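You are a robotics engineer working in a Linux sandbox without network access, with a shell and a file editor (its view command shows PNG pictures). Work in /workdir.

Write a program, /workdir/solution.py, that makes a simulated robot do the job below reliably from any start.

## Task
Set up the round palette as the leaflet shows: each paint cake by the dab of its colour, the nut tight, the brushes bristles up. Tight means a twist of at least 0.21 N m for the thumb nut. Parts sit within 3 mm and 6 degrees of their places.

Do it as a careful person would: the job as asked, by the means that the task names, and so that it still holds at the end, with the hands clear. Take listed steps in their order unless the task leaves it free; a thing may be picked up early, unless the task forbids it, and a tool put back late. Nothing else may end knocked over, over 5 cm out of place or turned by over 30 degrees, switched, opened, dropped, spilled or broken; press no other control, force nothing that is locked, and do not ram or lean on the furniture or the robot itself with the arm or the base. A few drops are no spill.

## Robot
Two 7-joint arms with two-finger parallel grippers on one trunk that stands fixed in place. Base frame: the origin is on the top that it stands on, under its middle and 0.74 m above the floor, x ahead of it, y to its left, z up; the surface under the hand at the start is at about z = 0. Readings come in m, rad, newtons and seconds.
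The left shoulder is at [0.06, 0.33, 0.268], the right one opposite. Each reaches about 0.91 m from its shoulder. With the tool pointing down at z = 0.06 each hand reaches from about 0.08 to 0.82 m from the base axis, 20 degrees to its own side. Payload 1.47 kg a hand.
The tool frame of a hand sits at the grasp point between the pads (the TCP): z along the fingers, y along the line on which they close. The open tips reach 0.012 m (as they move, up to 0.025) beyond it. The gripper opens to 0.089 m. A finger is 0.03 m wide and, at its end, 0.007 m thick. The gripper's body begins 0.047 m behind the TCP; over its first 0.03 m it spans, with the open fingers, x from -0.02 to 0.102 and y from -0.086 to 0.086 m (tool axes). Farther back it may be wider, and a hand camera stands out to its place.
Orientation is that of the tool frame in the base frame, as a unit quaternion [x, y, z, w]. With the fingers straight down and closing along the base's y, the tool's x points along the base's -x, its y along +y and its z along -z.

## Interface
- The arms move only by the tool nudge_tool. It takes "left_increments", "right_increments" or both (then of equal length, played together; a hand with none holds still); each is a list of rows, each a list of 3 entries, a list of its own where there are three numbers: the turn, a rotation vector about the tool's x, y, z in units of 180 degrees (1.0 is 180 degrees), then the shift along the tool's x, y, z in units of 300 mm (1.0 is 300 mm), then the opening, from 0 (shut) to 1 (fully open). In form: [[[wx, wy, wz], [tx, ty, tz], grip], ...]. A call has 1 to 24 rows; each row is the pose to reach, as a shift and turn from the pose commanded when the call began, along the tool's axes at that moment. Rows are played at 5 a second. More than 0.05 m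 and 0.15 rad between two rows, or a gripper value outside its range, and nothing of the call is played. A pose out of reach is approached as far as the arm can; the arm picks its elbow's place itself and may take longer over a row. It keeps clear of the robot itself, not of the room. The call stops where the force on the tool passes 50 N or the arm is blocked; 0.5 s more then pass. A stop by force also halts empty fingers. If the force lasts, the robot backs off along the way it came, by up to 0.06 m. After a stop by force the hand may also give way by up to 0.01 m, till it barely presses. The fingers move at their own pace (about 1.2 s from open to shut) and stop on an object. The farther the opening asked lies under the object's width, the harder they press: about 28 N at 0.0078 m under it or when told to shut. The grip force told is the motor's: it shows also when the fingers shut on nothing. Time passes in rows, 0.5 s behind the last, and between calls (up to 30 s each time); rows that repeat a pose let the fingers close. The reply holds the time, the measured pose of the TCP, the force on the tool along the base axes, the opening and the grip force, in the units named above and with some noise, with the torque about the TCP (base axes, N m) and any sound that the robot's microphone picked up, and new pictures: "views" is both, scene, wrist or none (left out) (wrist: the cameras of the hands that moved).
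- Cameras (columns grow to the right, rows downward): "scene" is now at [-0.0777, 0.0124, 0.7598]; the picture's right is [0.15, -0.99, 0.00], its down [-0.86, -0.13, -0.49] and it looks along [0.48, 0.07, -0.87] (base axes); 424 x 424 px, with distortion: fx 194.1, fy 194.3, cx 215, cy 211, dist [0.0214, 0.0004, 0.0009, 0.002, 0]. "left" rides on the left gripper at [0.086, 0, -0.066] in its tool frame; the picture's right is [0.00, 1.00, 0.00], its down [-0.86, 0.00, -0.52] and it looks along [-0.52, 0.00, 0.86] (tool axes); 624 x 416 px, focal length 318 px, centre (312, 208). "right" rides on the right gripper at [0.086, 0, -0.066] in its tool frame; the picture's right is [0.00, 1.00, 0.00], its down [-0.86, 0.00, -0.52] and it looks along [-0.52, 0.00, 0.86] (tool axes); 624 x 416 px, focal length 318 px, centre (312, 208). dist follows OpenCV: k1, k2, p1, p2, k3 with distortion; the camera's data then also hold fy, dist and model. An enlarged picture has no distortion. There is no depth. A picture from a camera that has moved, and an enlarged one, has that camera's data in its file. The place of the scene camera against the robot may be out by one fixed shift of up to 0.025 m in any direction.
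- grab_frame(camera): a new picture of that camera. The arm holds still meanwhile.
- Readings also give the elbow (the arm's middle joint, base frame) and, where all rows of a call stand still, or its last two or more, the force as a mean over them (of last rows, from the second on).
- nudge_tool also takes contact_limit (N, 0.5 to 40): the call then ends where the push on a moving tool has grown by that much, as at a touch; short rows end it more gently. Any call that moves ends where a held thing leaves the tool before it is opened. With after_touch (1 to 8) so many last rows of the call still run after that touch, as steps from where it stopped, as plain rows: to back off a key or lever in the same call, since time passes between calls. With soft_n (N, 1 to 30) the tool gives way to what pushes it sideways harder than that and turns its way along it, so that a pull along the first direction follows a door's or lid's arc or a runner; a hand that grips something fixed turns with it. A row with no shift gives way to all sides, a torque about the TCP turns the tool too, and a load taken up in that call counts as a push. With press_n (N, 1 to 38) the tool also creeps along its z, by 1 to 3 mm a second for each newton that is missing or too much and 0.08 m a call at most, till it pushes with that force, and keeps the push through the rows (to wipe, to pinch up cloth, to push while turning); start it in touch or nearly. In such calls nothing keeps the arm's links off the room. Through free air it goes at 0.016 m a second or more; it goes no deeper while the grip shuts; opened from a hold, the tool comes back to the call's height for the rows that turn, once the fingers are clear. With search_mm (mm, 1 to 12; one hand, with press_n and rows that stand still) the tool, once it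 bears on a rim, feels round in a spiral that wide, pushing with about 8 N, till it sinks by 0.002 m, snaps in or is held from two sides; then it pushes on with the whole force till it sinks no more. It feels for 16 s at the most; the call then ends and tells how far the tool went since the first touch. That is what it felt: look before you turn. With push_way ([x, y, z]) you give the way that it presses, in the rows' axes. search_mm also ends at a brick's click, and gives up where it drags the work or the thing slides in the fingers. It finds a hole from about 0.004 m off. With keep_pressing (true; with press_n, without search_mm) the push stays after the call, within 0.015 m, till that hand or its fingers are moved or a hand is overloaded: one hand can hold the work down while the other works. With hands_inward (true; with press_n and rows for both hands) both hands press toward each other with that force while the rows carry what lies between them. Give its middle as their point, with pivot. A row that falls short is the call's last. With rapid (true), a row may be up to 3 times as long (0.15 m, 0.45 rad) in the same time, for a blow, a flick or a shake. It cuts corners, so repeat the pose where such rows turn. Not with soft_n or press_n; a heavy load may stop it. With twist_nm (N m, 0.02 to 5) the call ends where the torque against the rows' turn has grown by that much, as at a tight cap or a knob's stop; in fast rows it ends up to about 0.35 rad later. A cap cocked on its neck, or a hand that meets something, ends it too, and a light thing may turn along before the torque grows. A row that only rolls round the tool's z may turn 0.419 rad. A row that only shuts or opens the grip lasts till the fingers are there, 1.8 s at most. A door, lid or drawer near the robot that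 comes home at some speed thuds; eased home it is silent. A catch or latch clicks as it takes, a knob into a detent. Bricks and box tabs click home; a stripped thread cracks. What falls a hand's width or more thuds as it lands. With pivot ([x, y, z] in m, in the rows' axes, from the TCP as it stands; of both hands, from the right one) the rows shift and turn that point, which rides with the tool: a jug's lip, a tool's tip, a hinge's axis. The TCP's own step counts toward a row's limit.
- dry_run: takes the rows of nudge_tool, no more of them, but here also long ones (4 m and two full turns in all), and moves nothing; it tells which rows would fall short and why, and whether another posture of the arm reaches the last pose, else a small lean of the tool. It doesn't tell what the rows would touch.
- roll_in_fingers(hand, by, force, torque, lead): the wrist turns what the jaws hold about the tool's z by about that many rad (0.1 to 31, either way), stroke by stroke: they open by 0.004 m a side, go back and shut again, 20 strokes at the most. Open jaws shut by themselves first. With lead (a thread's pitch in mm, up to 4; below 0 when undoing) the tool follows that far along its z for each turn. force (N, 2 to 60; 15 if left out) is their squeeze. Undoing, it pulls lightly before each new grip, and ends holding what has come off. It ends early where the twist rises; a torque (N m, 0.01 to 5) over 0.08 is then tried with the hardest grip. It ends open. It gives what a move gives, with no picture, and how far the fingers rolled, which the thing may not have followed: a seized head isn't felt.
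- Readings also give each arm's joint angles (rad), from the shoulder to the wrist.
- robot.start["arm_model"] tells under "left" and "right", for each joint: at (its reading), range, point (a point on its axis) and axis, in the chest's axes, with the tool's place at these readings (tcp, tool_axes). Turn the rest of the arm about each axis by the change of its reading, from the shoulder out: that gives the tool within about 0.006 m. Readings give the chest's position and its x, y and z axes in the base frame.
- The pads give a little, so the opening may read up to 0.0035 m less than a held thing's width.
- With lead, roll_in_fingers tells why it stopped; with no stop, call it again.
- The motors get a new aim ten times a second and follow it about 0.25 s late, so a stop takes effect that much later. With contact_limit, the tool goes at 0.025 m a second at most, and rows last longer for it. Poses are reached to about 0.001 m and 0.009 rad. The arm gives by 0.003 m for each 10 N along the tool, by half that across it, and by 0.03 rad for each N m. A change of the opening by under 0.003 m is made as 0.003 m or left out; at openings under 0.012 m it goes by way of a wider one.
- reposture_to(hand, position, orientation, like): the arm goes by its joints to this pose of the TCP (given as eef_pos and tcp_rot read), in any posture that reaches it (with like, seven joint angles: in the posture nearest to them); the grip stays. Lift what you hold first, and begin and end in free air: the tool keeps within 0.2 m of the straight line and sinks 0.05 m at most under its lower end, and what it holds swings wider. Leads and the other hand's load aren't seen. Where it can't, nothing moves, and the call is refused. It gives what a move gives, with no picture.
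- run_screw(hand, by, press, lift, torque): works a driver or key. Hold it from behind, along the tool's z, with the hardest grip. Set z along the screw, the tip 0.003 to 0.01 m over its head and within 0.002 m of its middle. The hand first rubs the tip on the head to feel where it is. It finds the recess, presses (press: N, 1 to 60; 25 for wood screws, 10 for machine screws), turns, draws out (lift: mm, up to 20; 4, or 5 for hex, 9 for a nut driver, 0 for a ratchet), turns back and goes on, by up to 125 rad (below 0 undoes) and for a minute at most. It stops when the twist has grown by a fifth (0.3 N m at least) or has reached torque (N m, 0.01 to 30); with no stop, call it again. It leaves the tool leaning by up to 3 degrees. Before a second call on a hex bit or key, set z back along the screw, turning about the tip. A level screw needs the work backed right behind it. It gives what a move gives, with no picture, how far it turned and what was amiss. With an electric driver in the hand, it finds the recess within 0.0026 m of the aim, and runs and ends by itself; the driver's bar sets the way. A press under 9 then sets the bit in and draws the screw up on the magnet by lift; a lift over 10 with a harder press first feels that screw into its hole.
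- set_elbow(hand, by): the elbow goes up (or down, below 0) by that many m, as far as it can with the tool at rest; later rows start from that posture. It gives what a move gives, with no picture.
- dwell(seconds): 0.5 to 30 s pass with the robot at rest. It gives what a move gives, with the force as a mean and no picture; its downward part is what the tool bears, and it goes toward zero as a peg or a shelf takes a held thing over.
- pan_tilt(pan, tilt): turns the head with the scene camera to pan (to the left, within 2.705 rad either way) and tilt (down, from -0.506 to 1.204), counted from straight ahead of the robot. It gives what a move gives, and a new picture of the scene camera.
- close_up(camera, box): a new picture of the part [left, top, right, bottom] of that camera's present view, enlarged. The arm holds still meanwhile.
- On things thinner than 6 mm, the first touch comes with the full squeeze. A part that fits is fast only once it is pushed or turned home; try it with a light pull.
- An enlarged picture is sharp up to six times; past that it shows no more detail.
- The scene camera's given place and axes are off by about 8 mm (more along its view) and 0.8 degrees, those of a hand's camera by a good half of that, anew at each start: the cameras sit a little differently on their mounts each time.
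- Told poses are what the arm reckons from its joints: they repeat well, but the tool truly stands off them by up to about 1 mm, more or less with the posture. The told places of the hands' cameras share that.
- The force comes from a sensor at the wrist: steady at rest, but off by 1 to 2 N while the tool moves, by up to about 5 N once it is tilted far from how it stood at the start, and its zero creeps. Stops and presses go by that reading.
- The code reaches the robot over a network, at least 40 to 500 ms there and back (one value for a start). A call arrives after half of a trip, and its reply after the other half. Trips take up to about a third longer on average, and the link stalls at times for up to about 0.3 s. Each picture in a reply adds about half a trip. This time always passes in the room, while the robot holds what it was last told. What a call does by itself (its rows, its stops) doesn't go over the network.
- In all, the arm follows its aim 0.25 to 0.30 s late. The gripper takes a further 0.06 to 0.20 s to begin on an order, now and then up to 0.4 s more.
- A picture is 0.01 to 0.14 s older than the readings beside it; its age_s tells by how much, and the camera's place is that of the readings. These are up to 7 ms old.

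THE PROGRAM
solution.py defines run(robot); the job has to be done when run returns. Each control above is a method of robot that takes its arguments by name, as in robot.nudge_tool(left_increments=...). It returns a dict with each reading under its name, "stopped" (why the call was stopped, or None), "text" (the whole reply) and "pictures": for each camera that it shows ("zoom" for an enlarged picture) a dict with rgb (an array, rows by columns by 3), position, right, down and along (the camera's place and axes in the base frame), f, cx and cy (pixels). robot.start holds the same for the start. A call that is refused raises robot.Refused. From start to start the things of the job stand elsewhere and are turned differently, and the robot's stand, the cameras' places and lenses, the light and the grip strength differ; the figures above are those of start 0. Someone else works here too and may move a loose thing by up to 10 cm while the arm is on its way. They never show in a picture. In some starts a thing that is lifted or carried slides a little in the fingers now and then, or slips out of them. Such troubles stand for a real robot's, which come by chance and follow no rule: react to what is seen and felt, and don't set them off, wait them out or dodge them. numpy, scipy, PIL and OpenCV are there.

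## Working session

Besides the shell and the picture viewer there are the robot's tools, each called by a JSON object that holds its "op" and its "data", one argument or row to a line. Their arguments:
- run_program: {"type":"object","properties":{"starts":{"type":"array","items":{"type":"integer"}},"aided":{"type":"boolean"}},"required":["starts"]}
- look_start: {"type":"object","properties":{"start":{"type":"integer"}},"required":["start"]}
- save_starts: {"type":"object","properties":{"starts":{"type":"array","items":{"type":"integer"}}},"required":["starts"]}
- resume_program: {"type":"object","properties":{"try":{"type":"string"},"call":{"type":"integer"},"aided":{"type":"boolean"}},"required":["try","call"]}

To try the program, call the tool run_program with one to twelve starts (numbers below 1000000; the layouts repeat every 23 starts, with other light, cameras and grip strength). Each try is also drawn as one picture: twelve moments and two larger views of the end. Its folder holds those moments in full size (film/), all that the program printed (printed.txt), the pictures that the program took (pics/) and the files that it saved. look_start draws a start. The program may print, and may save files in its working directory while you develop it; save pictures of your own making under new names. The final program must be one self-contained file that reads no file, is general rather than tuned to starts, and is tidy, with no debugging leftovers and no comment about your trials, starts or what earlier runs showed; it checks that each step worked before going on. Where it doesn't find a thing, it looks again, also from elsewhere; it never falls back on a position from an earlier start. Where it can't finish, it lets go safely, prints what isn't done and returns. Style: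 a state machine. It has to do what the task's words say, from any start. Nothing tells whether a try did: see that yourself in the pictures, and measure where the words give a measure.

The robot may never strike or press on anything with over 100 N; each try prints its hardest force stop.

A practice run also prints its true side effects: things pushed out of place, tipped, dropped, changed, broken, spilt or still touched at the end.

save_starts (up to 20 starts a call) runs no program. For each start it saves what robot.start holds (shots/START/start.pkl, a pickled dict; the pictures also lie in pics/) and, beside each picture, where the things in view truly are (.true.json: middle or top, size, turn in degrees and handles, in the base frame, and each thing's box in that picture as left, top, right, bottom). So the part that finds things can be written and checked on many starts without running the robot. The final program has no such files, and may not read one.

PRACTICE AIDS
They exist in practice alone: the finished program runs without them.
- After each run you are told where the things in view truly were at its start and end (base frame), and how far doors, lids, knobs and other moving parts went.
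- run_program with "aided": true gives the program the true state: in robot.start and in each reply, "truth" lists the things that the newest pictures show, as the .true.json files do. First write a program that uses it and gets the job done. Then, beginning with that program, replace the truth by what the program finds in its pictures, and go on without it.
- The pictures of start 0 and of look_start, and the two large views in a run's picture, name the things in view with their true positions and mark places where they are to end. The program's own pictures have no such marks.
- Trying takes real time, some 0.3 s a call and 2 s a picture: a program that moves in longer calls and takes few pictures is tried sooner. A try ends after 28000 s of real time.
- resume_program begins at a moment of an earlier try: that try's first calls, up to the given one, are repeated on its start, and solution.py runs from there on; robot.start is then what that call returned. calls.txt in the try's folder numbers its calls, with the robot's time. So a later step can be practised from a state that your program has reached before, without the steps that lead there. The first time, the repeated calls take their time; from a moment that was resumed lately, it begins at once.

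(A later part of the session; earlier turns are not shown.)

```bash
cd /workdir; cat src/p3_room.py src/p4_view.py src/p5_fit.py
```

```text
# ---------------------------------------------------------------------------------------------
# The room and the ways through it
# ---------------------------------------------------------------------------------------------

TRAVEL_MARGIN, OWN_MARGIN, TRAVEL_FLOOR = 0.03, 0.028, POST_TOP + 0.003
UNSURVEYED = (Solid(frame((0.4, 0, 0)), (1.2, 1.5), LEAFLET_HEIGHT - 0.01),
              Solid(frame((1.14, 0, 0)), (0.5, 1.5), 1.5))


@dataclass
class Descent:
    """A way down to one of several poses."""
    cost: float
    index: int
    top: np.ndarray         # the pose that it starts from
    posture: np.ndarray


class Room:
    """What the arms have to keep clear of, and how they get about."""

    def __init__(self, arms):
        self.arms = arms
        self.fixtures = list(UNSURVEYED)
        self.clutter = []
        self.mat = None         # the mat's outline
        self.dish = None
        self.parts = []
        self.shunned = []

    def other(self, arm):
        return next(other for other in self.arms if other is not arm)

    def place_dish(self, pose):
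        self.dish = pose
        for part in self.parts:
            if part.seat is not None:
                part.pose = pose @ part.seat

    def loose(self):
        """The parts that are neither in place nor in a hand."""
        return [part for part in self.parts
                if part.seat is None and all(part is not arm.load for arm in self.arms)]

    def is_on_mat(self, point, margin=0.0):
        """Whether the point lies over the mat, and beside the dish and the fixtures."""
        return (cv2.pointPolygonTest(self.mat, point[:2].tolist(), True) > margin
                and norm(point[:2] - self.dish[:2, 3]) > DISH_RADIUS + margin
                and nearest(self.fixtures, point) > margin)

    def uprights(self, without=None):
        """Everything that stands out from the table and from the dish's floor."""
        held = [arm.load for arm in self.arms]
        solids = [solid_of(part.kind, part.pose) for part in self.parts
                  if part.merit and part is not without and part not in held]
        if self.dish is not None:
            solids += [Solid(self.dish, POST_HALF * 1.3, POST_TOP)]
        return solids + self.clutter + self.fixtures

    def solids(self, without=None):
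        solids = self.uprights(without) + [part.rest for part in self.parts if part.rest]
        return solids if self.dish is None else [*solids, Solid(self.dish, DISH_RADIUS, DISH_FLOOR), *self.wells()]

    def wells(self):
        return [Solid(well, WELL_RADIUS, WELL_RIM) for well in self.dish @ frame(SPOKES * WELL_RING)]

    def clearance(self, balls, without=None):
        """Least gap between each set of balls (..., n, 4) and the table with all on it."""
        gaps = np.minimum(nearest(self.solids(without), balls[..., :3], 0.1), balls[..., 2])
        return (gaps - balls[..., 3]).min(-1)

    def freedom(self, arm, postures, burden, without=None):
        """For each posture: the least gap to the room, and that to the robot itself.

        The robot guards itself as though its fingers were wide open.
        """
        tools, upper, lower = arm.shape(postures)
        hand = carried(tools, np.vstack([burden, finger_balls(FULL_OPENING)]))
        outer = np.concatenate([hand, lower], 1)
        other = self.other(arm)
        guarded = np.vstack([MAST, other.keep_out() if other.load else other.at_rest])
        whole = np.concatenate([outer, upper], 1)
        return (self.clearance(np.concatenate([hand[:, :len(burden)], lower, upper[:, 4:]], 1), without),
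                np.minimum.reduce([ball_gap(whole, guarded), ball_gap(outer, arm.column),
                                   ball_gap(outer, upper[:, :4]), ball_gap(hand, upper)]))

    def shun(self, arm, pose):
        """Notes a tool pose that has led to trouble; the like of it is chosen less readily."""
        self.shunned.append((arm, pose))

    def dislike(self, arm, poses, gap, own_gap):
        """The cost of tool poses: for tight quarters, for reaching across and for past trouble."""
        costs = 40 * np.maximum(0.02 - gap, 0) + 60 * np.maximum(0.055 - own_gap, 0)
        costs += 2 * np.maximum(-arm.outward * poses[:, 1, 3], 0)
        for pose in (pose for whose, pose in self.shunned if whose is arm):
            steps = inverse(pose) @ poses
            costs += 3 * np.exp(-(norm(steps[:, :3, 3]) / 0.04) ** 2 - (norm(turn_of(steps)) / 0.4) ** 2)
        return costs

    def stances(self, arm, poses, burden, margin, without=None):
        """The ways to put the tool at the poses: (indices of the poses, postures, costs)."""
        roomy = np.flatnonzero(self.clearance(carried(poses, burden), without) > margin)
        if not len(roomy):
            return roomy, np.zeros((0, 7)), np.zeros(0)
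        index, postures = arm.postures_for(poses[roomy])
        if not len(index):
            return index, postures, np.zeros(0)
        gap, own_gap = self.freedom(arm, postures, burden, without)
        costs = arm.strain(postures) + self.dislike(arm, poses[roomy[index]], gap, own_gap)
        good = (gap > margin) & (own_gap > OWN_MARGIN)
        return roomy[index[good]], postures[good], costs[good]

    def finger_room(self, poses, opening, part):
        """The gap beside the fingers as they come down to the poses; below 0 if they hit."""
        fingers = finger_balls(opening)
        lowest, *higher = (self.clearance(carried(moved(poses, rise * UP), fingers), part)
                           for rise in (0, 0.005, 0.02, 0.04))
        return np.where(lowest > -0.001, np.min(higher, 0), -1)

    def descents(self, arm, poses, rise, opening, part):
        """The ways to bring the hand down to the poses from rise above them, cheapest first."""
        gaps = self.finger_room(poses, opening, part) if len(poses) else np.zeros(0)
        roomy = np.flatnonzero(gaps > 0.002)
        if not len(roomy):
            return []
        body = np.vstack([finger_balls(opening).reshape(2, -1, 4)[:, -3:].reshape(-1, 4), GRIPPER_BODY])
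        index, postures, costs = self.stances(arm, poses[roomy], body, 0.003, part)
        if not len(index):
            return []
        index = roomy[index]
        tops = moved(poses[index], rise * UP)
        postures, reached = arm.solve(tops, postures)
        gap, own_gap = self.freedom(arm, postures, body)
        costs += 0.5 * arm.strain(postures) + self.dislike(arm, tops, gap, own_gap)
        costs += 500 * np.maximum(0.0055 - gaps[index], 0)
        return [Descent(costs[way], index[way], tops[way], postures[way]) for way in np.argsort(costs)
                if reached[way] and gap[way] > 0.003 and own_gap[way] > OWN_MARGIN]

    def route(self, arm, goal):
        """Postures that lead from where the arm stands to goal, clear of everything."""
        burden = arm.burden()

        def lowest(postures):
            return (apply(arm.forward(postures)[0], burden[:, :3])[..., 2] - burden[:, 3]).min(1)

        ends = np.stack([arm.joints, goal])
        gap, own_gap = self.freedom(arm, ends, burden)
        margin = min(TRAVEL_MARGIN, gap.min() - 0.003)
        own_margin = min(0.045, own_gap.min() - 0.003)
        floor = min(TRAVEL_FLOOR, lowest(ends).min() - 0.003)

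        def is_clear(postures):
            gaps, own_gaps = self.freedom(arm, postures, burden)
            return (gaps > margin) & (own_gaps > own_margin) & (lowest(postures) > floor)

        def is_open(start, end):
            way = np.linspace(start, end, 3 + int(np.abs(end - start)[:6].sum() / 0.06 + abs(end - start)[6] / 0.2))
            places = arm.forward(way)[0][:, :3, 3]
            stray = norm(places - np.linspace(places[0], places[-1], len(way))).max()
            sag = min(places[0, 2], places[-1, 2]) - places[:, 2].min()
            return stray < 0.15 and sag < 0.035 and is_clear(way).all()

        if is_open(*ends):
            return ends[1:]
        line = np.linspace(*ends, 5)
        tools = arm.forward(line)[0]
        outward = unit((tools[:, :3, 3] - arm.shoulder) * [1, 1, 0])
        detours = np.concatenate([moved(tools, rise * UP + push * outward)
                                  for rise in (0, 0.05, 0.11, 0.2, 0.3) for push in (0, 0.1, -0.1)])
        vias, reached = arm.solve(detours, np.tile(line, (len(detours) // len(line), 1)))
        nodes = np.vstack([ends, vias[reached & is_clear(vias)]])
        steps = nodes[:, None] - nodes
        lengths = 0.8 + np.abs(steps).max(-1) + 0.5 * norm(steps)
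        checked = set()
        for _ in range(150):
            distances, before = dijkstra(lengths, indices=0, return_predecessors=True)
            if np.isinf(distances[1]):
                break
            path = [1]
            while path[0] != 0:
                path.insert(0, before[path[0]])
            for leg in zip(path, path[1:]):
                if leg not in checked and not is_open(*nodes[list(leg)]):
                    lengths[leg] = np.inf
                    break
                checked.add(leg)
            else:
                return nodes[path[1:]]
        raise NoWay(f"the {arm.side} arm has no clear way")

    def travel(self, arm, pose, posture):
        """Takes the tool to pose, with the arm in that posture."""
        route = self.route(arm, posture)
        for goal, via in zip([*arm.forward(route)[0][:-1], pose], route):
            stopped = arm.swing(goal, via)
            if stopped:
                raise Setback(f"the {arm.side} arm was stopped on its way: {stopped}")

    def travel_by_any(self, arm, ways):
        """Takes the arm to the top of the first of the descents that it can get to."""
        tried = []
        for way in ways:
            if way.index not in tried and len(tried) < 6:
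                try:
                    self.travel(arm, way.top, way.posture)
                    return way
                except NoWay:
                    tried.append(way.index)
                    self.shun(arm, way.top)
        raise NoWay(f"the {arm.side} arm cannot get to where it is wanted")

    def travel_to_any(self, arm, poses, costs):
        """Takes the tool to the handiest of the poses."""
        index, postures, strains = self.stances(arm, poses, arm.burden(), TRAVEL_MARGIN)
        totals = costs[index] + strains + 0.4 * np.abs(postures - arm.joints).max(1, initial=0)
        self.travel_by_any(arm, [Descent(totals[way], index[way], poses[index[way]], postures[way])
                                 for way in np.argsort(totals)])

    def park(self, arm):
        """Takes the arm up and aside, out of the way of the other one."""
        spot = arm.shoulder * [1, 1, 0] + (0.17, 0.33 * arm.outward, 0.37)
        if norm(arm.pose[:3, 3] - spot) > 0.02:
            self.travel_to_any(arm, moved(yawed(round_trip(6)) @ FINGERS_DOWN, spot), np.zeros(6))
        arm.at_rest = arm.keep_out()

    def make_way_for(self, arm):
        """Parks the other arm, unless that one holds something."""
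        if not self.other(arm).load:
            self.park(self.other(arm))

# ---------------------------------------------------------------------------------------------
# Pictures
# ---------------------------------------------------------------------------------------------

LOOKING_DOWN = 0.5435       # pitch of the tool at which its camera looks straight down
MAT_COLOUR = np.array([112.0, 130.0, 152.0])
PLAN_CELL = 0.0015


def shadowed(eye, points, balls):
    """Whether a ball lies between the eye and each of the points."""
    ways = points - eye
    lengths = norm(ways)[..., None]
    offsets = balls[:, :3] - eye
    along = ways @ offsets.T / lengths
    near = np.clip(along, 0, lengths)
    return (norm(offsets) ** 2 - near * (2 * along - near) < balls[:, 3] ** 2).any(-1)


def hidden_by(solids, eye, points):
    """Whether a solid lies between the eye and each of the points."""
    ways = unit(eye - points)
    reach = norm(eye - points)
    gone = np.full(len(points), 0.002)
    hidden = np.zeros(len(points), bool)
    solids = [solid for solid in solids
              if shadowed(eye, points, np.array([[*solid.pose[:3, 3], solid.reach]])).any()]
    for _ in range(14):
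        gap = nearest(solids, points + ways * gone[:, None], 0.1)
        hidden |= (gap < 0.0002) & (gone < reach)
        gone += np.maximum(gap, 0.002)
    return hidden


def tint_of(colours):
    """Log ratios of red and of blue to green; they do not depend on the brightness."""
    logs = np.log(np.maximum(colours, 8))
    return logs[..., ::2] - logs[..., 1:2]


def mat_tint(rgb):
    """The tint of the mat in a picture that shows much of it: the commonest bluish one."""
    colours = cv2.blur(rgb, (5, 5))[::4, ::4].reshape(-1, 3).astype(float)
    tints = tint_of(colours[colours[:, 1] > 80])
    blueness = tints[:, 1] - tints[:, 0]
    tint = np.median(tints[blueness >= np.median(blueness)], 0)
    for _ in range(3):
        gaps = norm(tints - tint)
        tint = np.median(tints[gaps <= max(0.08, gaps.min())], 0)
    return tint


class View:
    """A picture of a hand's camera, balanced so that the mat has its usual colour."""

    def __init__(self, arm, picture, body):
        axes = np.c_[picture["right"], picture["down"], picture["along"]]
        self.told = frame(picture["position"], Rotation.from_matrix(axes).as_rotvec())
        self.arm, self.tool = arm, self.told @ inverse(CAMERA_MOUNT)
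        fingers = carried(self.tool, finger_balls(arm.opening)) + [0, 0, 0, 0.0015]
        self.blockers = np.vstack([fingers, body])
        self.focal, self.centre = picture["f"], np.array([picture["cx"], picture["cy"]]) - 0.5
        rgb = np.ascontiguousarray(picture["rgb"])
        self.size = np.array(rgb.shape[1::-1])
        if arm.mat_tint is None:
            arm.mat_tint = mat_tint(rgb)
        smooth = cv2.blur(rgb.astype(np.float32), (3, 3))
        mat = (norm(tint_of(smooth) - arm.mat_tint) < 0.08) & (smooth[..., 1] > 60)
        green = np.median(smooth[mat, 1]) if mat.mean() > 0.03 else MAT_COLOUR[1]
        gain = MAT_COLOUR / (green * np.exp(np.insert(arm.mat_tint, 1, 0)))
        self.image = (rgb * gain).astype(np.float32)

    @property
    def pose(self):
        return self.told @ self.arm.camera_error

    @property
    def eye(self):
        return self.pose[:3, 3]

    @property
    def middle(self):
        """The point of the table in the picture's middle."""
        return self.on_level(self.centre, 0)

    def between_fingers(self):
        """The same view for what lies between the pads, which nothing hides."""
        view = copy(self)
        view.blockers = np.zeros((0, 4))
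        return view

    def pixels(self, points):
        pose = self.pose
        local = (points - pose[:3, 3]) @ pose[:3, :3]
        return local[..., :2] / np.maximum(local[..., 2:], 1e-3) * self.focal + self.centre

    def on_level(self, pixels, level):
        """The points at that height which the pixels show."""
        flat = (np.asarray(pixels, float) - self.centre) / self.focal
        rays = np.concatenate([flat, np.ones_like(flat[..., :1])], -1) @ self.pose[:3, :3].T
        return self.eye + rays * (level - self.eye[2]) / np.minimum(rays[..., 2:], -1e-3)

    def scale(self, points):
        """Pixels to the metre at the points."""
        return self.focal / norm(points - self.eye)

    def frames(self, pixels):
        return ((pixels > 3) & (pixels < self.size - 4)).all(-1)

    def shows(self, points, solids=()):
        """Whether the points lie in the picture, with no solid and none of the robot before them."""
        shown = self.frames(self.pixels(points))
        shown[shown] = ~shadowed(self.eye, points[shown], self.blockers)
        if len(solids) and shown.any():
            shown[shown] = ~hidden_by(solids, self.eye, points[shown])
        return shown

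    def sample(self, pixels):
        """The colours at pixels (..., 2)."""
        grid = pixels.reshape(-1, pixels.shape[-2], 2).astype(np.float32)
        colours = cv2.remap(self.image, grid, None, cv2.INTER_LINEAR, borderMode=cv2.BORDER_REPLICATE)
        return colours.reshape(pixels.shape[:-1] + (3,))

    def colours(self, points):
        return self.sample(self.pixels(points))

    def plan(self, centre, reach, level, cell=PLAN_CELL):
        """The picture as a map of the plane at that height: (its points, their colours)."""
        steps = np.arange(-reach, reach, cell)
        points = np.stack(np.meshgrid(centre[0] + steps, centre[1] + steps, [level]), -1)[:, :, 0]
        pose = self.pose
        lens = np.array([[self.focal, 0, self.centre[0]], [0, self.focal, self.centre[1]], [0, 0, 1]])
        warp = lens @ pose[:3, :3].T @ np.c_[[cell, 0, 0], [0, cell, 0], points[0, 0] - pose[:3, 3]]
        return points, cv2.warpPerspective(self.image, warp, points.shape[:2],
                                           flags=cv2.INTER_LINEAR | cv2.WARP_INVERSE_MAP)


# ---------------------------------------------------------------------------------------------
# Fitting outlines to pictures
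#
# An outline is an array (n, 4, 3): for each sample of an edge its point, its tangent and the
# normals of the two faces that meet there.
# ---------------------------------------------------------------------------------------------

EDGE_CONTRAST = 6.0
ON_A_LEVEL = (0.01, 0.01, 0.00005, 0.0005, 0.0005, 0.2)      # slack of a thing that stands flat
ROUGHLY_FLAT = (0.01, 0.01, 0.01, 0.02, 0.02, 0.2)
IN_A_HOLE = (0.01, 0.01, 0.00005, 0.02, 0.02, 0.2)
ANY_WAY = (0.005, 0.005, 0.005, 0.15, 0.15, 0.15)
CAMERA_SLACK = np.array([0.004, 0.004, 0.004, 0.01, 0.01, 0.01])


def edge_samples(points, tangents, face, other_face):
    return np.stack(np.broadcast_arrays(points, unit(tangents), face, other_face), 1)


def oval_edge(half_axes, count, centre, face=None, wall=False):
    """A round edge: on a face, on a wall, or where the two meet."""
    outward = heading(round_trip(count) + np.pi / count)
    scale = np.append(np.broadcast_to(half_axes, 2), 0)
    return edge_samples(centre + outward * scale, np.cross(UP, outward) * scale,
                        outward if face is None else face, outward if wall else face)


def square_edge(half_side, count, level, face, wall=False):
    outward = np.repeat(heading(round_trip(4)), count, 0)
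    along = np.cross(UP, outward)
    shares = np.tile(np.linspace(-1, 1, count + 2)[1:-1], 4)[:, None]
    return edge_samples((outward + along * shares) * half_side + level * UP, along,
                        face, outward if wall else face)


def flank_edges(radius, levels, eye):
    """The two lines where a cylinder's wall turns away from the eye."""
    spread = np.arccos(min(radius / norm(eye[:2]), 1))
    outward = heading(np.arctan2(eye[1], eye[0]) + np.repeat([-spread, spread], len(levels)))
    points = outward * radius + np.outer(np.tile(levels, 2), UP)
    return edge_samples(points, UP, unit(eye - points), unit(eye - points))


def rounded_edges(kind, eye):
    """Where the rounded rims of a cylinder turn away from the eye."""
    outward = np.tile(heading(round_trip(48)), (2, 1))
    face = np.outer(np.repeat([1, -1], 48), UP)
    cores = outward * (kind.radius - kind.rounding) + face * (kind.height / 2 - kind.rounding)
    sight = unit(eye - cores)
    on_wall, on_face = (np.sum(sight * normal, 1, keepdims=True) for normal in (outward, face))
    points = cores + kind.rounding * unit(np.abs(on_face) * outward + np.abs(on_wall) * face)
    return edge_samples(points, np.cross(UP, outward), sight, sight)[(on_wall * on_face)[:, 0] < 0]


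def brush_end(eye):
    """The stretch of the handle's blunt end that stands out against the background."""
    foot = -BRUSH.height / 2 * UP
    near = unit(eye * [1, 1, 0]) * np.sign(eye[2] - foot[2])
    rim = oval_edge(BRUSH_END_RADIUS, 16, foot, unit(eye - foot))
    return rim[rim[:, 0] @ near > 0.5 * BRUSH_END_RADIUS]


def placed(pose, outline):
    result = outline @ pose[:3, :3].T
    result[:, 0] += pose[:3, 3]
    return result


def face_outline(kind, side=1):
    """The edges of a part's upper (1) or lower (-1) face."""
    face, level = side * UP, side * kind.height / 2 + (side < 0) * kind.boss
    if kind.square:
        holes = [oval_edge(PLATE_HOLE_RADIUS, 8, hole + level * UP, face) for hole in PLATE_HOLES]
        return np.concatenate([square_edge(kind.radius, 10, level, face, wall=True),
                               square_edge(PLATE_SQUARE_HALF, 2, level, face), *holes])
    rim = oval_edge(kind.radius, 36, level * UP, face, wall=True)
    return np.concatenate([rim, oval_edge(SLEEVE_BORE, 24, level * UP, face)]) if kind is SLEEVE else rim


def part_outline(kind, eye):
    """All edges of a part that an eye at that place in its frame may see."""
    foot = -kind.height / 2
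    if kind is BRUSH:
        bands = [oval_edge(kind.radius, 16, (foot + level) * UP, wall=True)
                 for level in (BRUSH_HANDLE, BRUSH_FERRULE)]
        return np.concatenate([flank_edges(kind.radius, foot + np.linspace(BRUSH_TAPER, BRUSH_HANDLE + 0.008, 24), eye),
                               brush_end(eye), *bands])
    faces = [rounded_edges(kind, eye)] if kind.rounding else [face_outline(kind, 1), face_outline(kind, -1)]
    if not kind.square and norm(eye[:2]) > 0.25 * abs(eye[2]):
        faces.append(flank_edges(kind.radius, np.arange(foot + kind.boss + 0.003, -foot - 0.002, 0.003), eye))
    return np.concatenate(faces)


def dish_outline(eye=None):
    dab = oval_edge(DAB_HALF_AXES, 16, np.array([DAB_RING, 0, DAB_LEVEL]), UP)
    return np.concatenate([oval_edge(DISH_RADIUS - 0.0005, 72, (DISH_FLOOR - 0.001) * UP, UP),
                           *[placed(turn, dab) for turn in yawed(round_trip(len(DAB_ORDER)))]])


@dataclass
class Trace:
    """The edges that one view shows near an outline."""
    view: View
    points: np.ndarray      # the outline's samples that the view can show, in the thing's frame
    pixels: np.ndarray      # the nearest edge to each
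    normals: np.ndarray
    sharp: np.ndarray       # whether there is an edge at all
    share: float            # of the samples that face the camera, those that it can show

    def misfit(self, pose):
        return np.sum((self.view.pixels(apply(pose, self.points)) - self.pixels) * self.normals, 1)


def trace(view, outline_for, pose, reach, solids):
    """Looks across each sample of the outline for the strongest edge within reach (m)."""
    outline = outline_for(apply(inverse(pose), view.eye[None])[0])
    points, tangents, *faces = placed(pose, outline).transpose(1, 0, 2)
    facing = np.max([np.sum(face * unit(view.eye - points), 1) for face in faces], 0) > 0.1
    shown = facing & view.shows(points, solids)
    if not shown.any():
        return None
    points, pixels = points[shown], view.pixels(points[shown])
    along = unit(view.pixels(points + 1e-4 * tangents[shown]) - pixels)
    normals = along[:, ::-1] * [1, -1]
    span = max(reach * view.scale(points).mean(), 2)
    offsets = np.arange(-np.ceil(span) - 1.5, np.ceil(span) + 2, 0.5)
    strips = (pixels[:, None, None] + offsets[:, None, None] * normals[:, None, None]
              + np.array([-1, 0, 1])[:, None] * along[:, None, None])
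    profiles = view.sample(strips.reshape(len(points), -1, 2)).reshape(len(points), -1, 3, 3).mean(2)
    slopes, offsets = norm(profiles[:, 4:] - profiles[:, :-4]) / 2, offsets[2:-2]
    before, here, after = slopes[:, :-2], slopes[:, 1:-1], slopes[:, 2:]
    peaks = np.where((here >= before) & (here >= after), here, 0)
    best = (np.sqrt(peaks) * np.exp(-0.5 * (offsets[1:-1] / span) ** 2)).argmax(1)
    rows = np.arange(len(points)), best
    fine = 0.25 * (after - before)[rows] / np.maximum((2 * here - before - after)[rows], 1e-3)
    found = pixels + (offsets[1:-1][best] + np.clip(fine, -0.25, 0.25))[:, None] * normals
    return Trace(view, outline[shown, 0], found, normals, peaks[rows] > EDGE_CONTRAST,
                 shown.sum() / facing.sum())


@dataclass
class Fit:
    pose: np.ndarray
    support: float      # share of the shown samples that lie on an edge
    shown: float        # share of the outline that the best view shows


def fit(views, outline_for, guess, slack, reach, solids=(), axes=np.eye(4), calibrate=False):
    """Moves a pose until its outline lies on the edges in the views.

    slack tells how far the guess may be out, in shift and turn along the given axes. With
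    calibrate, the error of the camera on its mount is fitted too.
    """
    pivot = frame(guess[:3, 3], turn_of(axes))
    arm, slack = views[0].arm, np.array(slack)
    state = np.zeros(6)
    if calibrate:
        state = np.r_[state, np.r_[arm.camera_error[:3, 3], turn_of(arm.camera_error)] / CAMERA_SLACK]

    def pose_at(state):
        if calibrate:
            arm.camera_error = frame(*(state[6:] * CAMERA_SLACK).reshape(2, 3))
        return pivot @ frame(*(state[:6] * slack).reshape(2, 3)) @ inverse(pivot) @ guess

    def residuals(state):
        pose = pose_at(state)
        misfits = np.concatenate([each.misfit(pose)[each.sharp] for each in traces])
        return np.r_[2 * misfits / np.sqrt(1 + (misfits / tolerance) ** 2), state]

    for shrink in (1, 0.5, 0.25, 0):
        traces = [each for view in views if (each := trace(view, outline_for, pose_at(state), reach * shrink, solids))]
        if not traces:
            return Fit(guess, 0.0, 0.0)
        tolerance = 0.8 + 0.5 * reach * shrink * views[0].scale(guess[:3, 3])
        state = least_squares(residuals, state, max_nfev=6).x
    pose = pose_at(state)
    near = [each.sharp & (np.abs(each.misfit(pose)) < 0.9 + 0.0002 * each.view.scale(pose[:3, 3])) for each in traces]
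    return Fit(pose, np.concatenate(near).mean(), max(each.share for each in traces))


def edge_field(colours):
    """Direction of the edges in a map, as cosine and sine of twice their angle."""
    smooth = cv2.GaussianBlur(colours, (0, 0), 0.8)
    across, down = (cv2.Sobel(smooth, -1, *order) / 8 for order in ((1, 0), (0, 1)))
    strength = (across ** 2 + down ** 2).sum(-1) + EDGE_CONTRAST ** 2
    return (across ** 2 - down ** 2).sum(-1) / strength, (2 * across * down).sum(-1) / strength


def matches(view, outline, poses, centre, reach, cell=PLAN_CELL, least=0.45):
    """Where a flat outline, in one of the poses about the origin, shows near centre; best first."""
    level = placed(poses[0], outline)[0, 0, 2]
    margin = norm(outline[:, 0, :2]).max()
    points, colours = view.plan(centre, reach + margin, level, cell)
    field = edge_field(colours)
    half = int(margin / cell) + 2
    scores = []
    for pose in poses:
        samples = placed(pose, outline)
        columns, rows = np.rint(samples[:, 0, :2] / cell).astype(int).T + half
        doubled = 2 * np.arctan2(samples[:, 1, 1], samples[:, 1, 0])
        kernels = np.zeros((2, 2 * half + 1, 2 * half + 1), np.float32)
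        np.add.at(kernels, (slice(None), rows, columns), -np.array([np.cos(doubled), np.sin(doubled)]) / len(outline))
        scores.append(sum(cv2.filter2D(part, -1, kernel) for part, kernel in zip(field, kernels)))
    best, turn = np.max(scores, 0), np.argmax(scores, 0)
    peaks = np.argwhere((best > least) & (best == ndimage.maximum_filter(best, half)))
    peaks = sorted((tuple(peak) for peak in peaks), key=lambda peak: -best[peak])
    return [moved(poses[turn[peak]], points[peak] * [1, 1, 0]) for peak in peaks
            if norm(points[peak][:2] - centre[:2]) < reach and view.shows(points[peak][None])[0]]
```

```bash
cd /workdir; cat src/p6_find.py src/p7_eyes.py src/p8_grip.py
```

```text
# ---------------------------------------------------------------------------------------------
# Finding the kit
# ---------------------------------------------------------------------------------------------

LACQUER_REDNESS = 0.72


def colour_gap(colours, name):
    """How unlike the named colour these are; light and shade count less than tint."""
    logs = np.log(np.maximum(colours, 0) + 20) - np.log(np.add(COLOURS[name], 20))
    shade = logs.mean(-1, keepdims=True)
    return np.hypot(norm(logs - shade), 0.35 * shade[..., 0])


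def find_dish(view, solids=()):
    """The dish's pose, with its x axis toward the first dab, if the view shows it."""
    turns = np.radians(np.arange(360))
    slots = np.arange(360)[:, None] + np.arange(len(DAB_ORDER)) * 360 // len(DAB_ORDER)
    for pose in matches(view, dish_outline()[:72], np.eye(4)[None], view.middle, view.eye[2], 0.003, 0.35)[:4]:
        ring = pose[:3, 3] + heading(turns) * DAB_RING + DAB_LEVEL * UP
        colours, shown = view.colours(ring), view.shows(ring)
        likeness = np.array([shown * (colour_gap(colours, "white") - colour_gap(colours, name))
                             for name in DAB_ORDER]).T
        scores = ndimage.uniform_filter1d(likeness[slots % 360, np.arange(len(DAB_ORDER))].mean(1), 9, mode="wrap")
        if scores.max() > 0.1:
            found = fit([view], dish_outline, pose @ yawed(turns[scores.argmax()]), ROUGHLY_FLAT, 0.006, solids)
            if found.support > 0.6 and found.shown > 0.35:
                return levelled(found.pose, 0)
    return None


@dataclass
class Sighting:
    pose: np.ndarray
    colour: str
    merit: float


def outline_of(kind):
    return lambda eye: part_outline(kind, eye)


def resting(kind, level=0.0):
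    """The poses, about the origin, in which a part stands upright on that level."""
    turns = np.radians(np.arange(0, 90, 9)) if kind.square else np.zeros(1)
    return moved(yawed(turns), (level + kind.height / 2) * UP)


def lying(level, bearing):
    """The pose, about the origin, of a part that lies with its axis on that level."""
    return moved(yawed(bearing) @ frame(turn=(0, np.pi / 2, 0)), level * UP)


def redness(colours):
    return tint_of(colours)[..., 0]


def shows_ferrule(view, pose, solids):
    """Whether the lacquer of a brush at pose ends where it should, as far as the view tells."""
    spots = apply(pose, np.outer(BRUSH_HANDLE - BRUSH.height / 2 + np.array([0.004, 0.006, 0.008]), UP))
    spots += unit(np.cross(pose[:3, 2], np.cross(view.eye - spots, pose[:3, 2]))) * BRUSH.radius
    return not (view.shows(spots, solids) & (redness(view.colours(spots)) > LACQUER_REDNESS)).all()


def colour_of(view, kind, pose, solids=()):
    """The name of the colour that a part of this kind shows at pose, and how far off it is."""
    if kind is BRUSH:
        spots = np.outer(np.linspace(0.015, BRUSH_HANDLE - 0.005, 12) - kind.height / 2, UP)
        names = ["lacquer"]
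    else:
        side = np.sign((view.eye - pose[:3, 3]) @ pose[:3, 2])
        spots = heading(round_trip(12)) * kind.radius * (0.25 if kind is SLEEVE else 0.5) + side * kind.height / 2 * UP
        names = {CAKE: CAKE_ORDER, PLATE: ["wood"], NUT: ["brass", "glint"], SLEEVE: ["bore"]}[kind]
    spots = apply(pose, spots)
    spots = spots[view.shows(spots, solids)]
    if len(spots) < 4:
        return None, np.inf
    colour = np.median(view.colours(spots), 0)
    name = min([*names, "white", "mat"], key=lambda name: colour_gap(colour, name))
    if name not in names or kind is BRUSH and not shows_ferrule(view, pose, solids):
        return None, np.inf
    return name if kind is CAKE else names[0], colour_gap(colour, name)


def inspect(view, kind, guess, slack=ON_A_LEVEL, reach=0.003, solids=()):
    """The part of this kind that the view shows at about that pose, if there is one."""
    found = fit([view], outline_of(kind), guess, slack, reach, solids)
    colour, gap = colour_of(view, kind, found.pose, solids)
    merit = found.support * found.shown ** 0.3 - 0.6 * gap
    return Sighting(found.pose, colour, merit) if merit > 0.6 and found.shown > 0.55 else None


def streaks(points, mask, least):
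    """The patches of a map that are that long at least: (middle, bearing, length, width)."""
    contours = cv2.findContours(mask.astype(np.uint8), cv2.RETR_EXTERNAL, cv2.CHAIN_APPROX_NONE)[0]
    cell = points[0, 1, 0] - points[0, 0, 0]
    for contour in contours:
        middle, sides, angle = cv2.minAreaRect(contour)
        if max(sides) * cell >= least:
            yield (points[0, 0] * [1, 1, 0] + np.append(middle, 0) * cell,
                   np.radians(angle + 90 * (sides[1] > sides[0])), max(sides) * cell, min(sides) * cell)


def brush_guesses(view, centre, reach):
    """Poses in which a brush may lie, from the streaks of red; on a rest it has wood beside it."""
    points, colours = view.plan(centre, reach + BRUSH.height, BRUSH_ON_REST)
    red = redness(cv2.blur(colours, (3, 3))) > LACQUER_REDNESS
    for middle, bearing, length, width in streaks(points, red, 0.06):
        for way in (bearing, bearing + np.pi) if width < 0.02 and length < 0.125 else ():
            collar = middle + heading(way) * length / 2 + BRUSH_ON_REST * UP
            beside = np.array([collar - heading(way) * back + heading(way + np.pi / 2) * side
                               for back in (0.015, 0.025, 0.035) for side in (-0.012, 0.012)])
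            on_rest = np.median(tint_of(view.colours(beside)) @ [1, -1]) > 0.2
            level = BRUSH_ON_REST if on_rest else BRUSH.radius
            collar = view.on_level(view.pixels(collar), level) * [1, 1, 0]
            pose = moved(lying(level, way), collar + heading(way) * (BRUSH.height / 2 - BRUSH_HANDLE))
            if norm(pose[:2, 3] - centre[:2]) < reach:
                yield pose


def overlap(kind, pose, other):
    """Whether two poses are too near each other to be those of two parts."""
    return solid_of(kind, other).distance(pose[:3, 3]) < (0.016 if kind is BRUSH else kind.radius / 2)


def distinct(kind, found):
    """The surest sighting of each part, the surest first."""
    kept = []
    for sighting in sorted(filter(None, found), key=lambda sighting: -sighting.merit):
        if not any(overlap(kind, sighting.pose, other.pose) for other in kept):
            kept.append(sighting)
    return kept


def sightings(view, kind, centre, reach, solids=()):
    """The parts of this kind that stand within reach of centre, the surest first."""
    if kind is BRUSH:
        guesses = brush_guesses(view, centre, reach)
    else:
        guesses = matches(view, face_outline(kind), resting(kind), centre, reach)
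        guesses = [guess for guess in guesses if colour_of(view, kind, guess, solids)[1] < 0.5]
    return distinct(kind, [inspect(view, kind, guess, solids=solids) for guess in guesses])


def chart_mat(views, centre):
    """A map of the table: (its points, where it was seen, where the mat lies bare)."""
    seen = bare = False
    for view in views:
        points, colours = view.plan(centre, 0.85, 0, 0.005)
        shown = view.shows(points)
        seen = seen | shown
        bare = bare | shown & (norm(tint_of(colours) - tint_of(MAT_COLOUR)) < 0.08) & (colours[..., 1] > 60)
    patches = ndimage.label(ndimage.binary_opening(bare))[0]
    return points, seen, patches == 1 + np.bincount(patches.ravel())[1:].argmax()


def backdrop(points, bare, dish):
    """Solids for the leaflet behind the dish, the wall and the corners of the table before it."""
    xs, ys = points[0, :, 0], points[:, 0, 1]
    limit = dish[0, 3] + 0.34
    depths = np.where(bare & (xs < limit), xs, dish[0, 3] + DISH_RADIUS).max(1)
    runs = ndimage.label((depths < limit - 0.03) & (np.abs(ys - dish[1, 3]) < 0.4))[0]
    if not runs.any():
        raise Setback("the leaflet is not to be seen")
    along = runs == 1 + np.bincount(runs)[1:].argmax()
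    middle = ys[along].mean()
    slope, front = stats.siegelslopes(depths[along], ys[along] - middle)
    foot = moved(yawed(-np.arctan(slope)), (front, middle, 0))
    length = LEAFLET_HEIGHT / np.cos(LEAFLET_LEAN)
    half_width = max(LEAFLET_WIDTH, np.ptp(ys[along])) / 2 + 0.005
    return [Solid(foot @ frame(turn=(0, LEAFLET_LEAN, 0)) @ frame((0.08, 0, length / 2)), (0.08, half_width), length / 2),
            Solid(frame((front + LEAFLET_DEPTH + 0.5, middle, 0)), (0.5, 2), 1.5),
            *[Solid(frame((front + 0.25, middle + side, 0)), (0.2, 0.52), LEAFLET_HEIGHT) for side in (-1, 1)]]


def clutter(points, seen, bare, known):
    """Solids for whatever else lies on the mat."""
    hull = cv2.convexHull(np.argwhere(bare)[:, ::-1].astype(np.int32))
    table = cv2.fillConvexPoly(np.zeros(bare.shape, np.uint8), hull, 1)
    unexplained = ndimage.binary_erosion(table, iterations=4) & seen & ~bare
    unexplained[unexplained] = nearest(known, points[unexplained] + 0.004 * UP) > 0.008
    unexplained = ndimage.binary_opening(unexplained, np.ones((5, 5)))
    return [Solid(moved(yawed(bearing), middle), (length / 2, width / 2), CLUTTER_HEIGHT)
            for middle, bearing, length, width in streaks(points, unexplained, 0.08)]


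def rest_under(brush):
    """The piece of a rest that carries a brush in that pose, if it lies on one."""
    if abs(brush[2, 3] - BRUSH_ON_REST) > 0.004 or abs(brush[2, 2]) > 0.08:
        return None
    middle = brush[:3, 3] + brush[:3, 2] * (np.mean(REST_SPAN) - BRUSH.height / 2)
    pose = moved(yawed(bearing_of(brush)), middle * [1, 1, 0])
    return Solid(pose, (np.ptp(REST_SPAN) / 2, REST_HALF_WIDTH), REST_TOP)


# ---------------------------------------------------------------------------------------------
# Looking
# ---------------------------------------------------------------------------------------------

IN_HAND = (0.004, 0.0007, 0.004, 0.01, 0.12, 0.02)      # slack between the pads, in tool axes
SLIDES = [frame((x, 0, z), (0, turn, 0)) for turn in (0, 0.2, -0.2)
          for x in (0, 0.006, -0.006) for z in (0, 0.006, -0.004)]
SEAT_SHIFT, SEAT_TURN = 0.002, np.radians(5)


class Eyes:
    """Takes the hand cameras to where they see what is asked for, and keeps the room up to date."""

    def __init__(self, link, room):
        self.link, self.room = link, room

    def snap(self, arm):
        picture = self.link.call("grab_frame", camera=arm.side)["pictures"][arm.side]
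        body = [arm.column, arm.shape(arm.joints[None])[1][0], self.room.other(arm).balls(), MAST]
        return View(arm, picture, np.vstack(body))

    def look_at(self, arm, target, distance, pitch=LOOKING_DOWN, earlier=(), along=None):
        """A view of target from about that distance and pitch, unlike the earlier views.

        If along is given, the line of sight should run that way or the opposite one.
        """
        self.room.make_way_for(arm)
        yaws, pitches, scales = (grid.ravel() for grid in np.meshgrid(
            round_trip(10), np.array([-0.45, -0.15, 0.15, LOOKING_DOWN, 0.9]), np.array([1, 1.35])))
        poses = yawed(yaws) @ FINGERS_DOWN @ frame(turn=np.outer(pitches, [0, 1, 0]))
        sights = apply(poses @ CAMERA_MOUNT, np.array([[0, -0.15 * distance, distance]]))[:, 0]
        eyes = (poses @ CAMERA_MOUNT)[:, :3, 3]
        poses = moved(poses, target - eyes - (sights - eyes) * scales[:, None])
        eyes = (poses @ CAMERA_MOUNT)[:, :3, 3]
        costs = 1.5 * np.abs(pitches - pitch) + 2 * (scales - 1)
        if along is not None:
            costs += 6 * (1 - np.abs(unit(eyes - target) @ along))
        for view in earlier:
            costs += 2 * np.maximum(1 - norm(turn_of(inverse(view.tool) @ poses)) / 1.6, 0)
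        blockers = np.vstack([arm.column, self.room.other(arm).balls(), MAST]) + [0, 0, 0, 0.015]
        sightlines = target + np.linspace(0.15, 1, 30)[:, None, None] * (eyes - target)
        solids = [solid for solid in self.room.uprights() if solid not in UNSURVEYED]
        costs += 3 * shadowed(target, eyes, blockers) + 3 * (nearest(solids, sightlines).min(0) < 0.008)
        self.room.travel_to_any(arm, poses, costs)
        return self.snap(arm)

    def screens(self, view, without=None):
        """What may hide something from the view, besides the robot."""
        arm = view.arm
        load = [solid_of(arm.load.kind, view.tool @ arm.hold)] if arm.load else []
        return self.room.uprights(without) + self.room.wells() + load

    def calibrate(self, views):
        """Fits the dish's pose and the camera's error on its mount to views of one camera."""
        pose = next(filter(lambda pose: pose is not None, map(find_dish, views)), None)
        if pose is None:
            raise Setback(f"the {views[0].arm.side} camera does not see the dish")
        for reach in (0.012, 0.003):
            found = fit(views, dish_outline, pose, ON_A_LEVEL, reach, calibrate=True)
            pose = found.pose
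        if found.support < 0.7:
            raise Setback("the views of the dish do not agree")
        self.room.place_dish(levelled(pose, 0))

    def follow_dish(self, view):
        """Corrects the dish's pose by a view. Returns whether that shows it where it stood."""
        solids = self.screens(view)
        found = fit([view], dish_outline, self.room.dish, ON_A_LEVEL, 0.004, solids)
        dabs = apply(found.pose, SPOKES * DAB_RING + DAB_LEVEL * UP)
        gaps = np.array([colour_gap(colour, name) for colour, name in zip(view.colours(dabs), DAB_ORDER)])
        gaps = gaps[view.shows(dabs, solids)]
        if len(gaps) < 2 or np.median(gaps) > 0.3 or found.support < 0.7:
            return False
        self.room.place_dish(levelled(found.pose, 0))
        return True

    def view_dish(self, arm, pitch=LOOKING_DOWN, earlier=()):
        """A view of the dish, by which its pose is corrected; it is sought if it has moved."""
        views = list(earlier)
        for distance in (0.27, 0.42, 0.42):
            view = self.look_at(arm, self.room.dish[:3, 3] + 0.04 * UP, distance, pitch, views)
            if self.follow_dish(view):
                return view
            pose = find_dish(view)
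            if pose is not None:
                self.room.place_dish(pose)
                if self.follow_dish(view):
                    return view
            views.append(view)
        raise Setback("the dish is not to be seen")

    def measure_hold(self, view, side_view=None):
        """Finds how the load sits in the fingers, from the hand's own view and one from aside."""
        arm, best = view.arm, None
        views = [view.between_fingers()] + ([side_view] if side_view else [])
        for slide in SLIDES:
            found = fit(views, outline_of(arm.load.kind), view.tool @ slide @ arm.hold,
                        IN_HAND, 0.003, axes=view.tool)
            if best is None or found.support > best.support + 0.06:
                best = found
            if best.support > 0.82:
                break
        if best.support < 0.6:
            raise Setback(f"the {arm.load} is not to be made out in the fingers")
        arm.hold = inverse(view.tool) @ best.pose

    def view_from_aside(self, arm):
        """A view of the load's lower end by the other hand, which then goes back."""
        held = arm.pose @ arm.hold
        target = held[:3, 3] - held[:3, 2] * arm.load.kind.height / 2
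        view = self.look_at(self.room.other(arm), target, 0.25, -0.15, along=arm.pose[:3, 1])
        self.room.make_way_for(arm)
        return view

    def recall(self, views, part):
        """What is left of a part's last sighting after these views."""
        if not part.merit:
            return None
        rim = balls_of(part.kind, part.pose)[:, :3]
        clear = [view for view in views if view.shows(rim, self.screens(view, part)).mean() > 0.9]
        if not clear:
            return Sighting(part.pose, part.colour, min(part.merit, 0.8))
        again = distinct(part.kind, [inspect(view, part.kind, part.pose) for view in clear])
        return next((sighting for sighting in again if sighting.colour == part.colour), None)

    def notice(self, views, reach, centre=None):
        """Updates the loose parts by what the views show near centre, or near their middles."""
        room = self.room
        for kind in KINDS:
            loose = [part for part in room.loose() if part.kind is kind]
            rests = [part.rest for part in room.parts if part.rest and kind is not BRUSH]
            found = [sighting for view in views if loose
                     for sighting in sightings(view, kind, view.middle if centre is None else centre, reach)
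                     if room.is_on_mat(sighting.pose[:3, 3]) and nearest(rests, sighting.pose[:3, 3]) > 0]
            found = distinct(kind, found)
            for colour in dict.fromkeys(part.colour for part in loose):
                alike = [part for part in loose if part.colour == colour]
                pool = ([sighting for sighting in found if sighting.colour == colour]
                        + [self.recall(views, part) for part in alike])
                allot(alike, distinct(kind, pool)[:len(alike)])

    def seat_of(self, views, part, slot):
        """The part's pose in the dish's frame if the views show it in that slot, else None."""
        kind, seat = slot.kind, self.room.dish @ slot.pose
        solids = self.room.solids(part)
        found = fit(views, outline_of(kind), seat, IN_A_HOLE if kind is BRUSH else ON_A_LEVEL, 0.003, solids)
        error = inverse(seat) @ found.pose
        seated = (found.support > 0.6 and found.shown > 0.3 and norm(error[:3, 3]) < SEAT_SHIFT
                  and (kind is SLEEVE or any(colour_of(view, kind, found.pose, solids)[0] == slot.colour
                                             for view in views)))
        return slot.pose @ error if seated else None


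def allot(parts, found):
    """Gives each sighting to the one of these like parts that was nearest; the others are lost."""
    gaps = [[1.0 if part.pose is None else norm(part.pose[:3, 3] - sighting.pose[:3, 3])
             for sighting in found] for part in parts]
    for part in parts:
        part.merit = 0.0
    for row, column in zip(*linear_sum_assignment(np.reshape(gaps, (len(parts), len(found))))):
        part, sighting = parts[row], found[column]
        part.pose, part.merit = sighting.pose, sighting.merit
        if part.kind is BRUSH:
            part.rest = rest_under(part.pose) or part.rest


# ---------------------------------------------------------------------------------------------
# Choosing a grip
# ---------------------------------------------------------------------------------------------

FINGER_PLAY, RELEASE_PLAY, SQUEEZE = 0.014, 0.009, 0.010


def hold_for(kind, grip):
    """The pose of a part in the frame of the tool that grips it so."""
    tool = FINGERS_DOWN @ frame(turn=(0, grip.pitch, 0))
    across = np.copysign(grip.depth - FINGER_HALF_WIDTH * np.cos(grip.pitch), grip.pitch)
    level = grip.level - kind.height / 2 + FINGER_HALF_WIDTH * np.sin(abs(grip.pitch))
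    return inverse(moved(tool, np.array([across, 0, level]) - fingertip(2 * kind.radius) * tool[:3, 2]))


def spins(kind):
    """Turns about its axis that leave a part as it is."""
    return yawed(round_trip(4 if kind.square else 18))


def lift_for(kind, pose):
    """How far a part at pose has to rise before it may be carried."""
    balls = balls_of(kind, pose)
    return max(CRUISE - (balls[:, 2] - balls[:, 3]).min(), 0.04)


def pick_ways(room, arm, part, hold):
    """The ways to take a part from where it lies, so that it sits in the fingers at hold."""
    kind, turns = part.kind, spins(part.kind)
    if kind.reversible:
        turns = np.concatenate([turns, turns @ OVERTURNED])
    standing = abs(part.pose[2, 2]) > 0.75
    pose = part.pose if standing or kind.square else matched(kind, part.pose, lying(0, bearing_of(part.pose)))
    tools = pose @ turns @ inverse(hold)
    tools = tools[(np.abs(tools[:, 2, 1]) < (0.45 if standing else 0.1)) & (tools[:, 2, 2] < -0.6)]
    return room.descents(arm, tools, lift_for(kind, pose), 2 * kind.radius + FINGER_PLAY, part)


def place_ways(room, arm, part, hold, slot):
    """The ways to bring a part that sits in the fingers at hold to its slot."""
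    tools = room.dish @ slot.pose @ spins(part.kind) @ inverse(hold)
    return room.descents(arm, tools, slot.rise, 2 * part.kind.radius + RELEASE_PLAY, part)


def choose_grip(room, part, slot, habit):
    """The best (arm, grip, ways to pick) that also gets the part into its slot."""
    best, best_cost = None, np.inf
    for grip in sorted(part.kind.grips, key=lambda grip: grip.cost):
        hold = hold_for(part.kind, grip)
        for arm in room.arms:
            cost = grip.cost + 0.3 * (arm is not habit)
            picks = pick_ways(room, arm, part, hold) if cost < best_cost else []
            if not picks or cost + picks[0].cost >= best_cost:
                continue
            places = place_ways(room, arm, part, hold, slot)
            if places and cost + picks[0].cost + places[0].cost < best_cost:
                best, best_cost = (arm, grip, picks), cost + picks[0].cost + places[0].cost
    if best is None:
        raise NoWay(f"no hand can take the {part} to its place")
    return best
```

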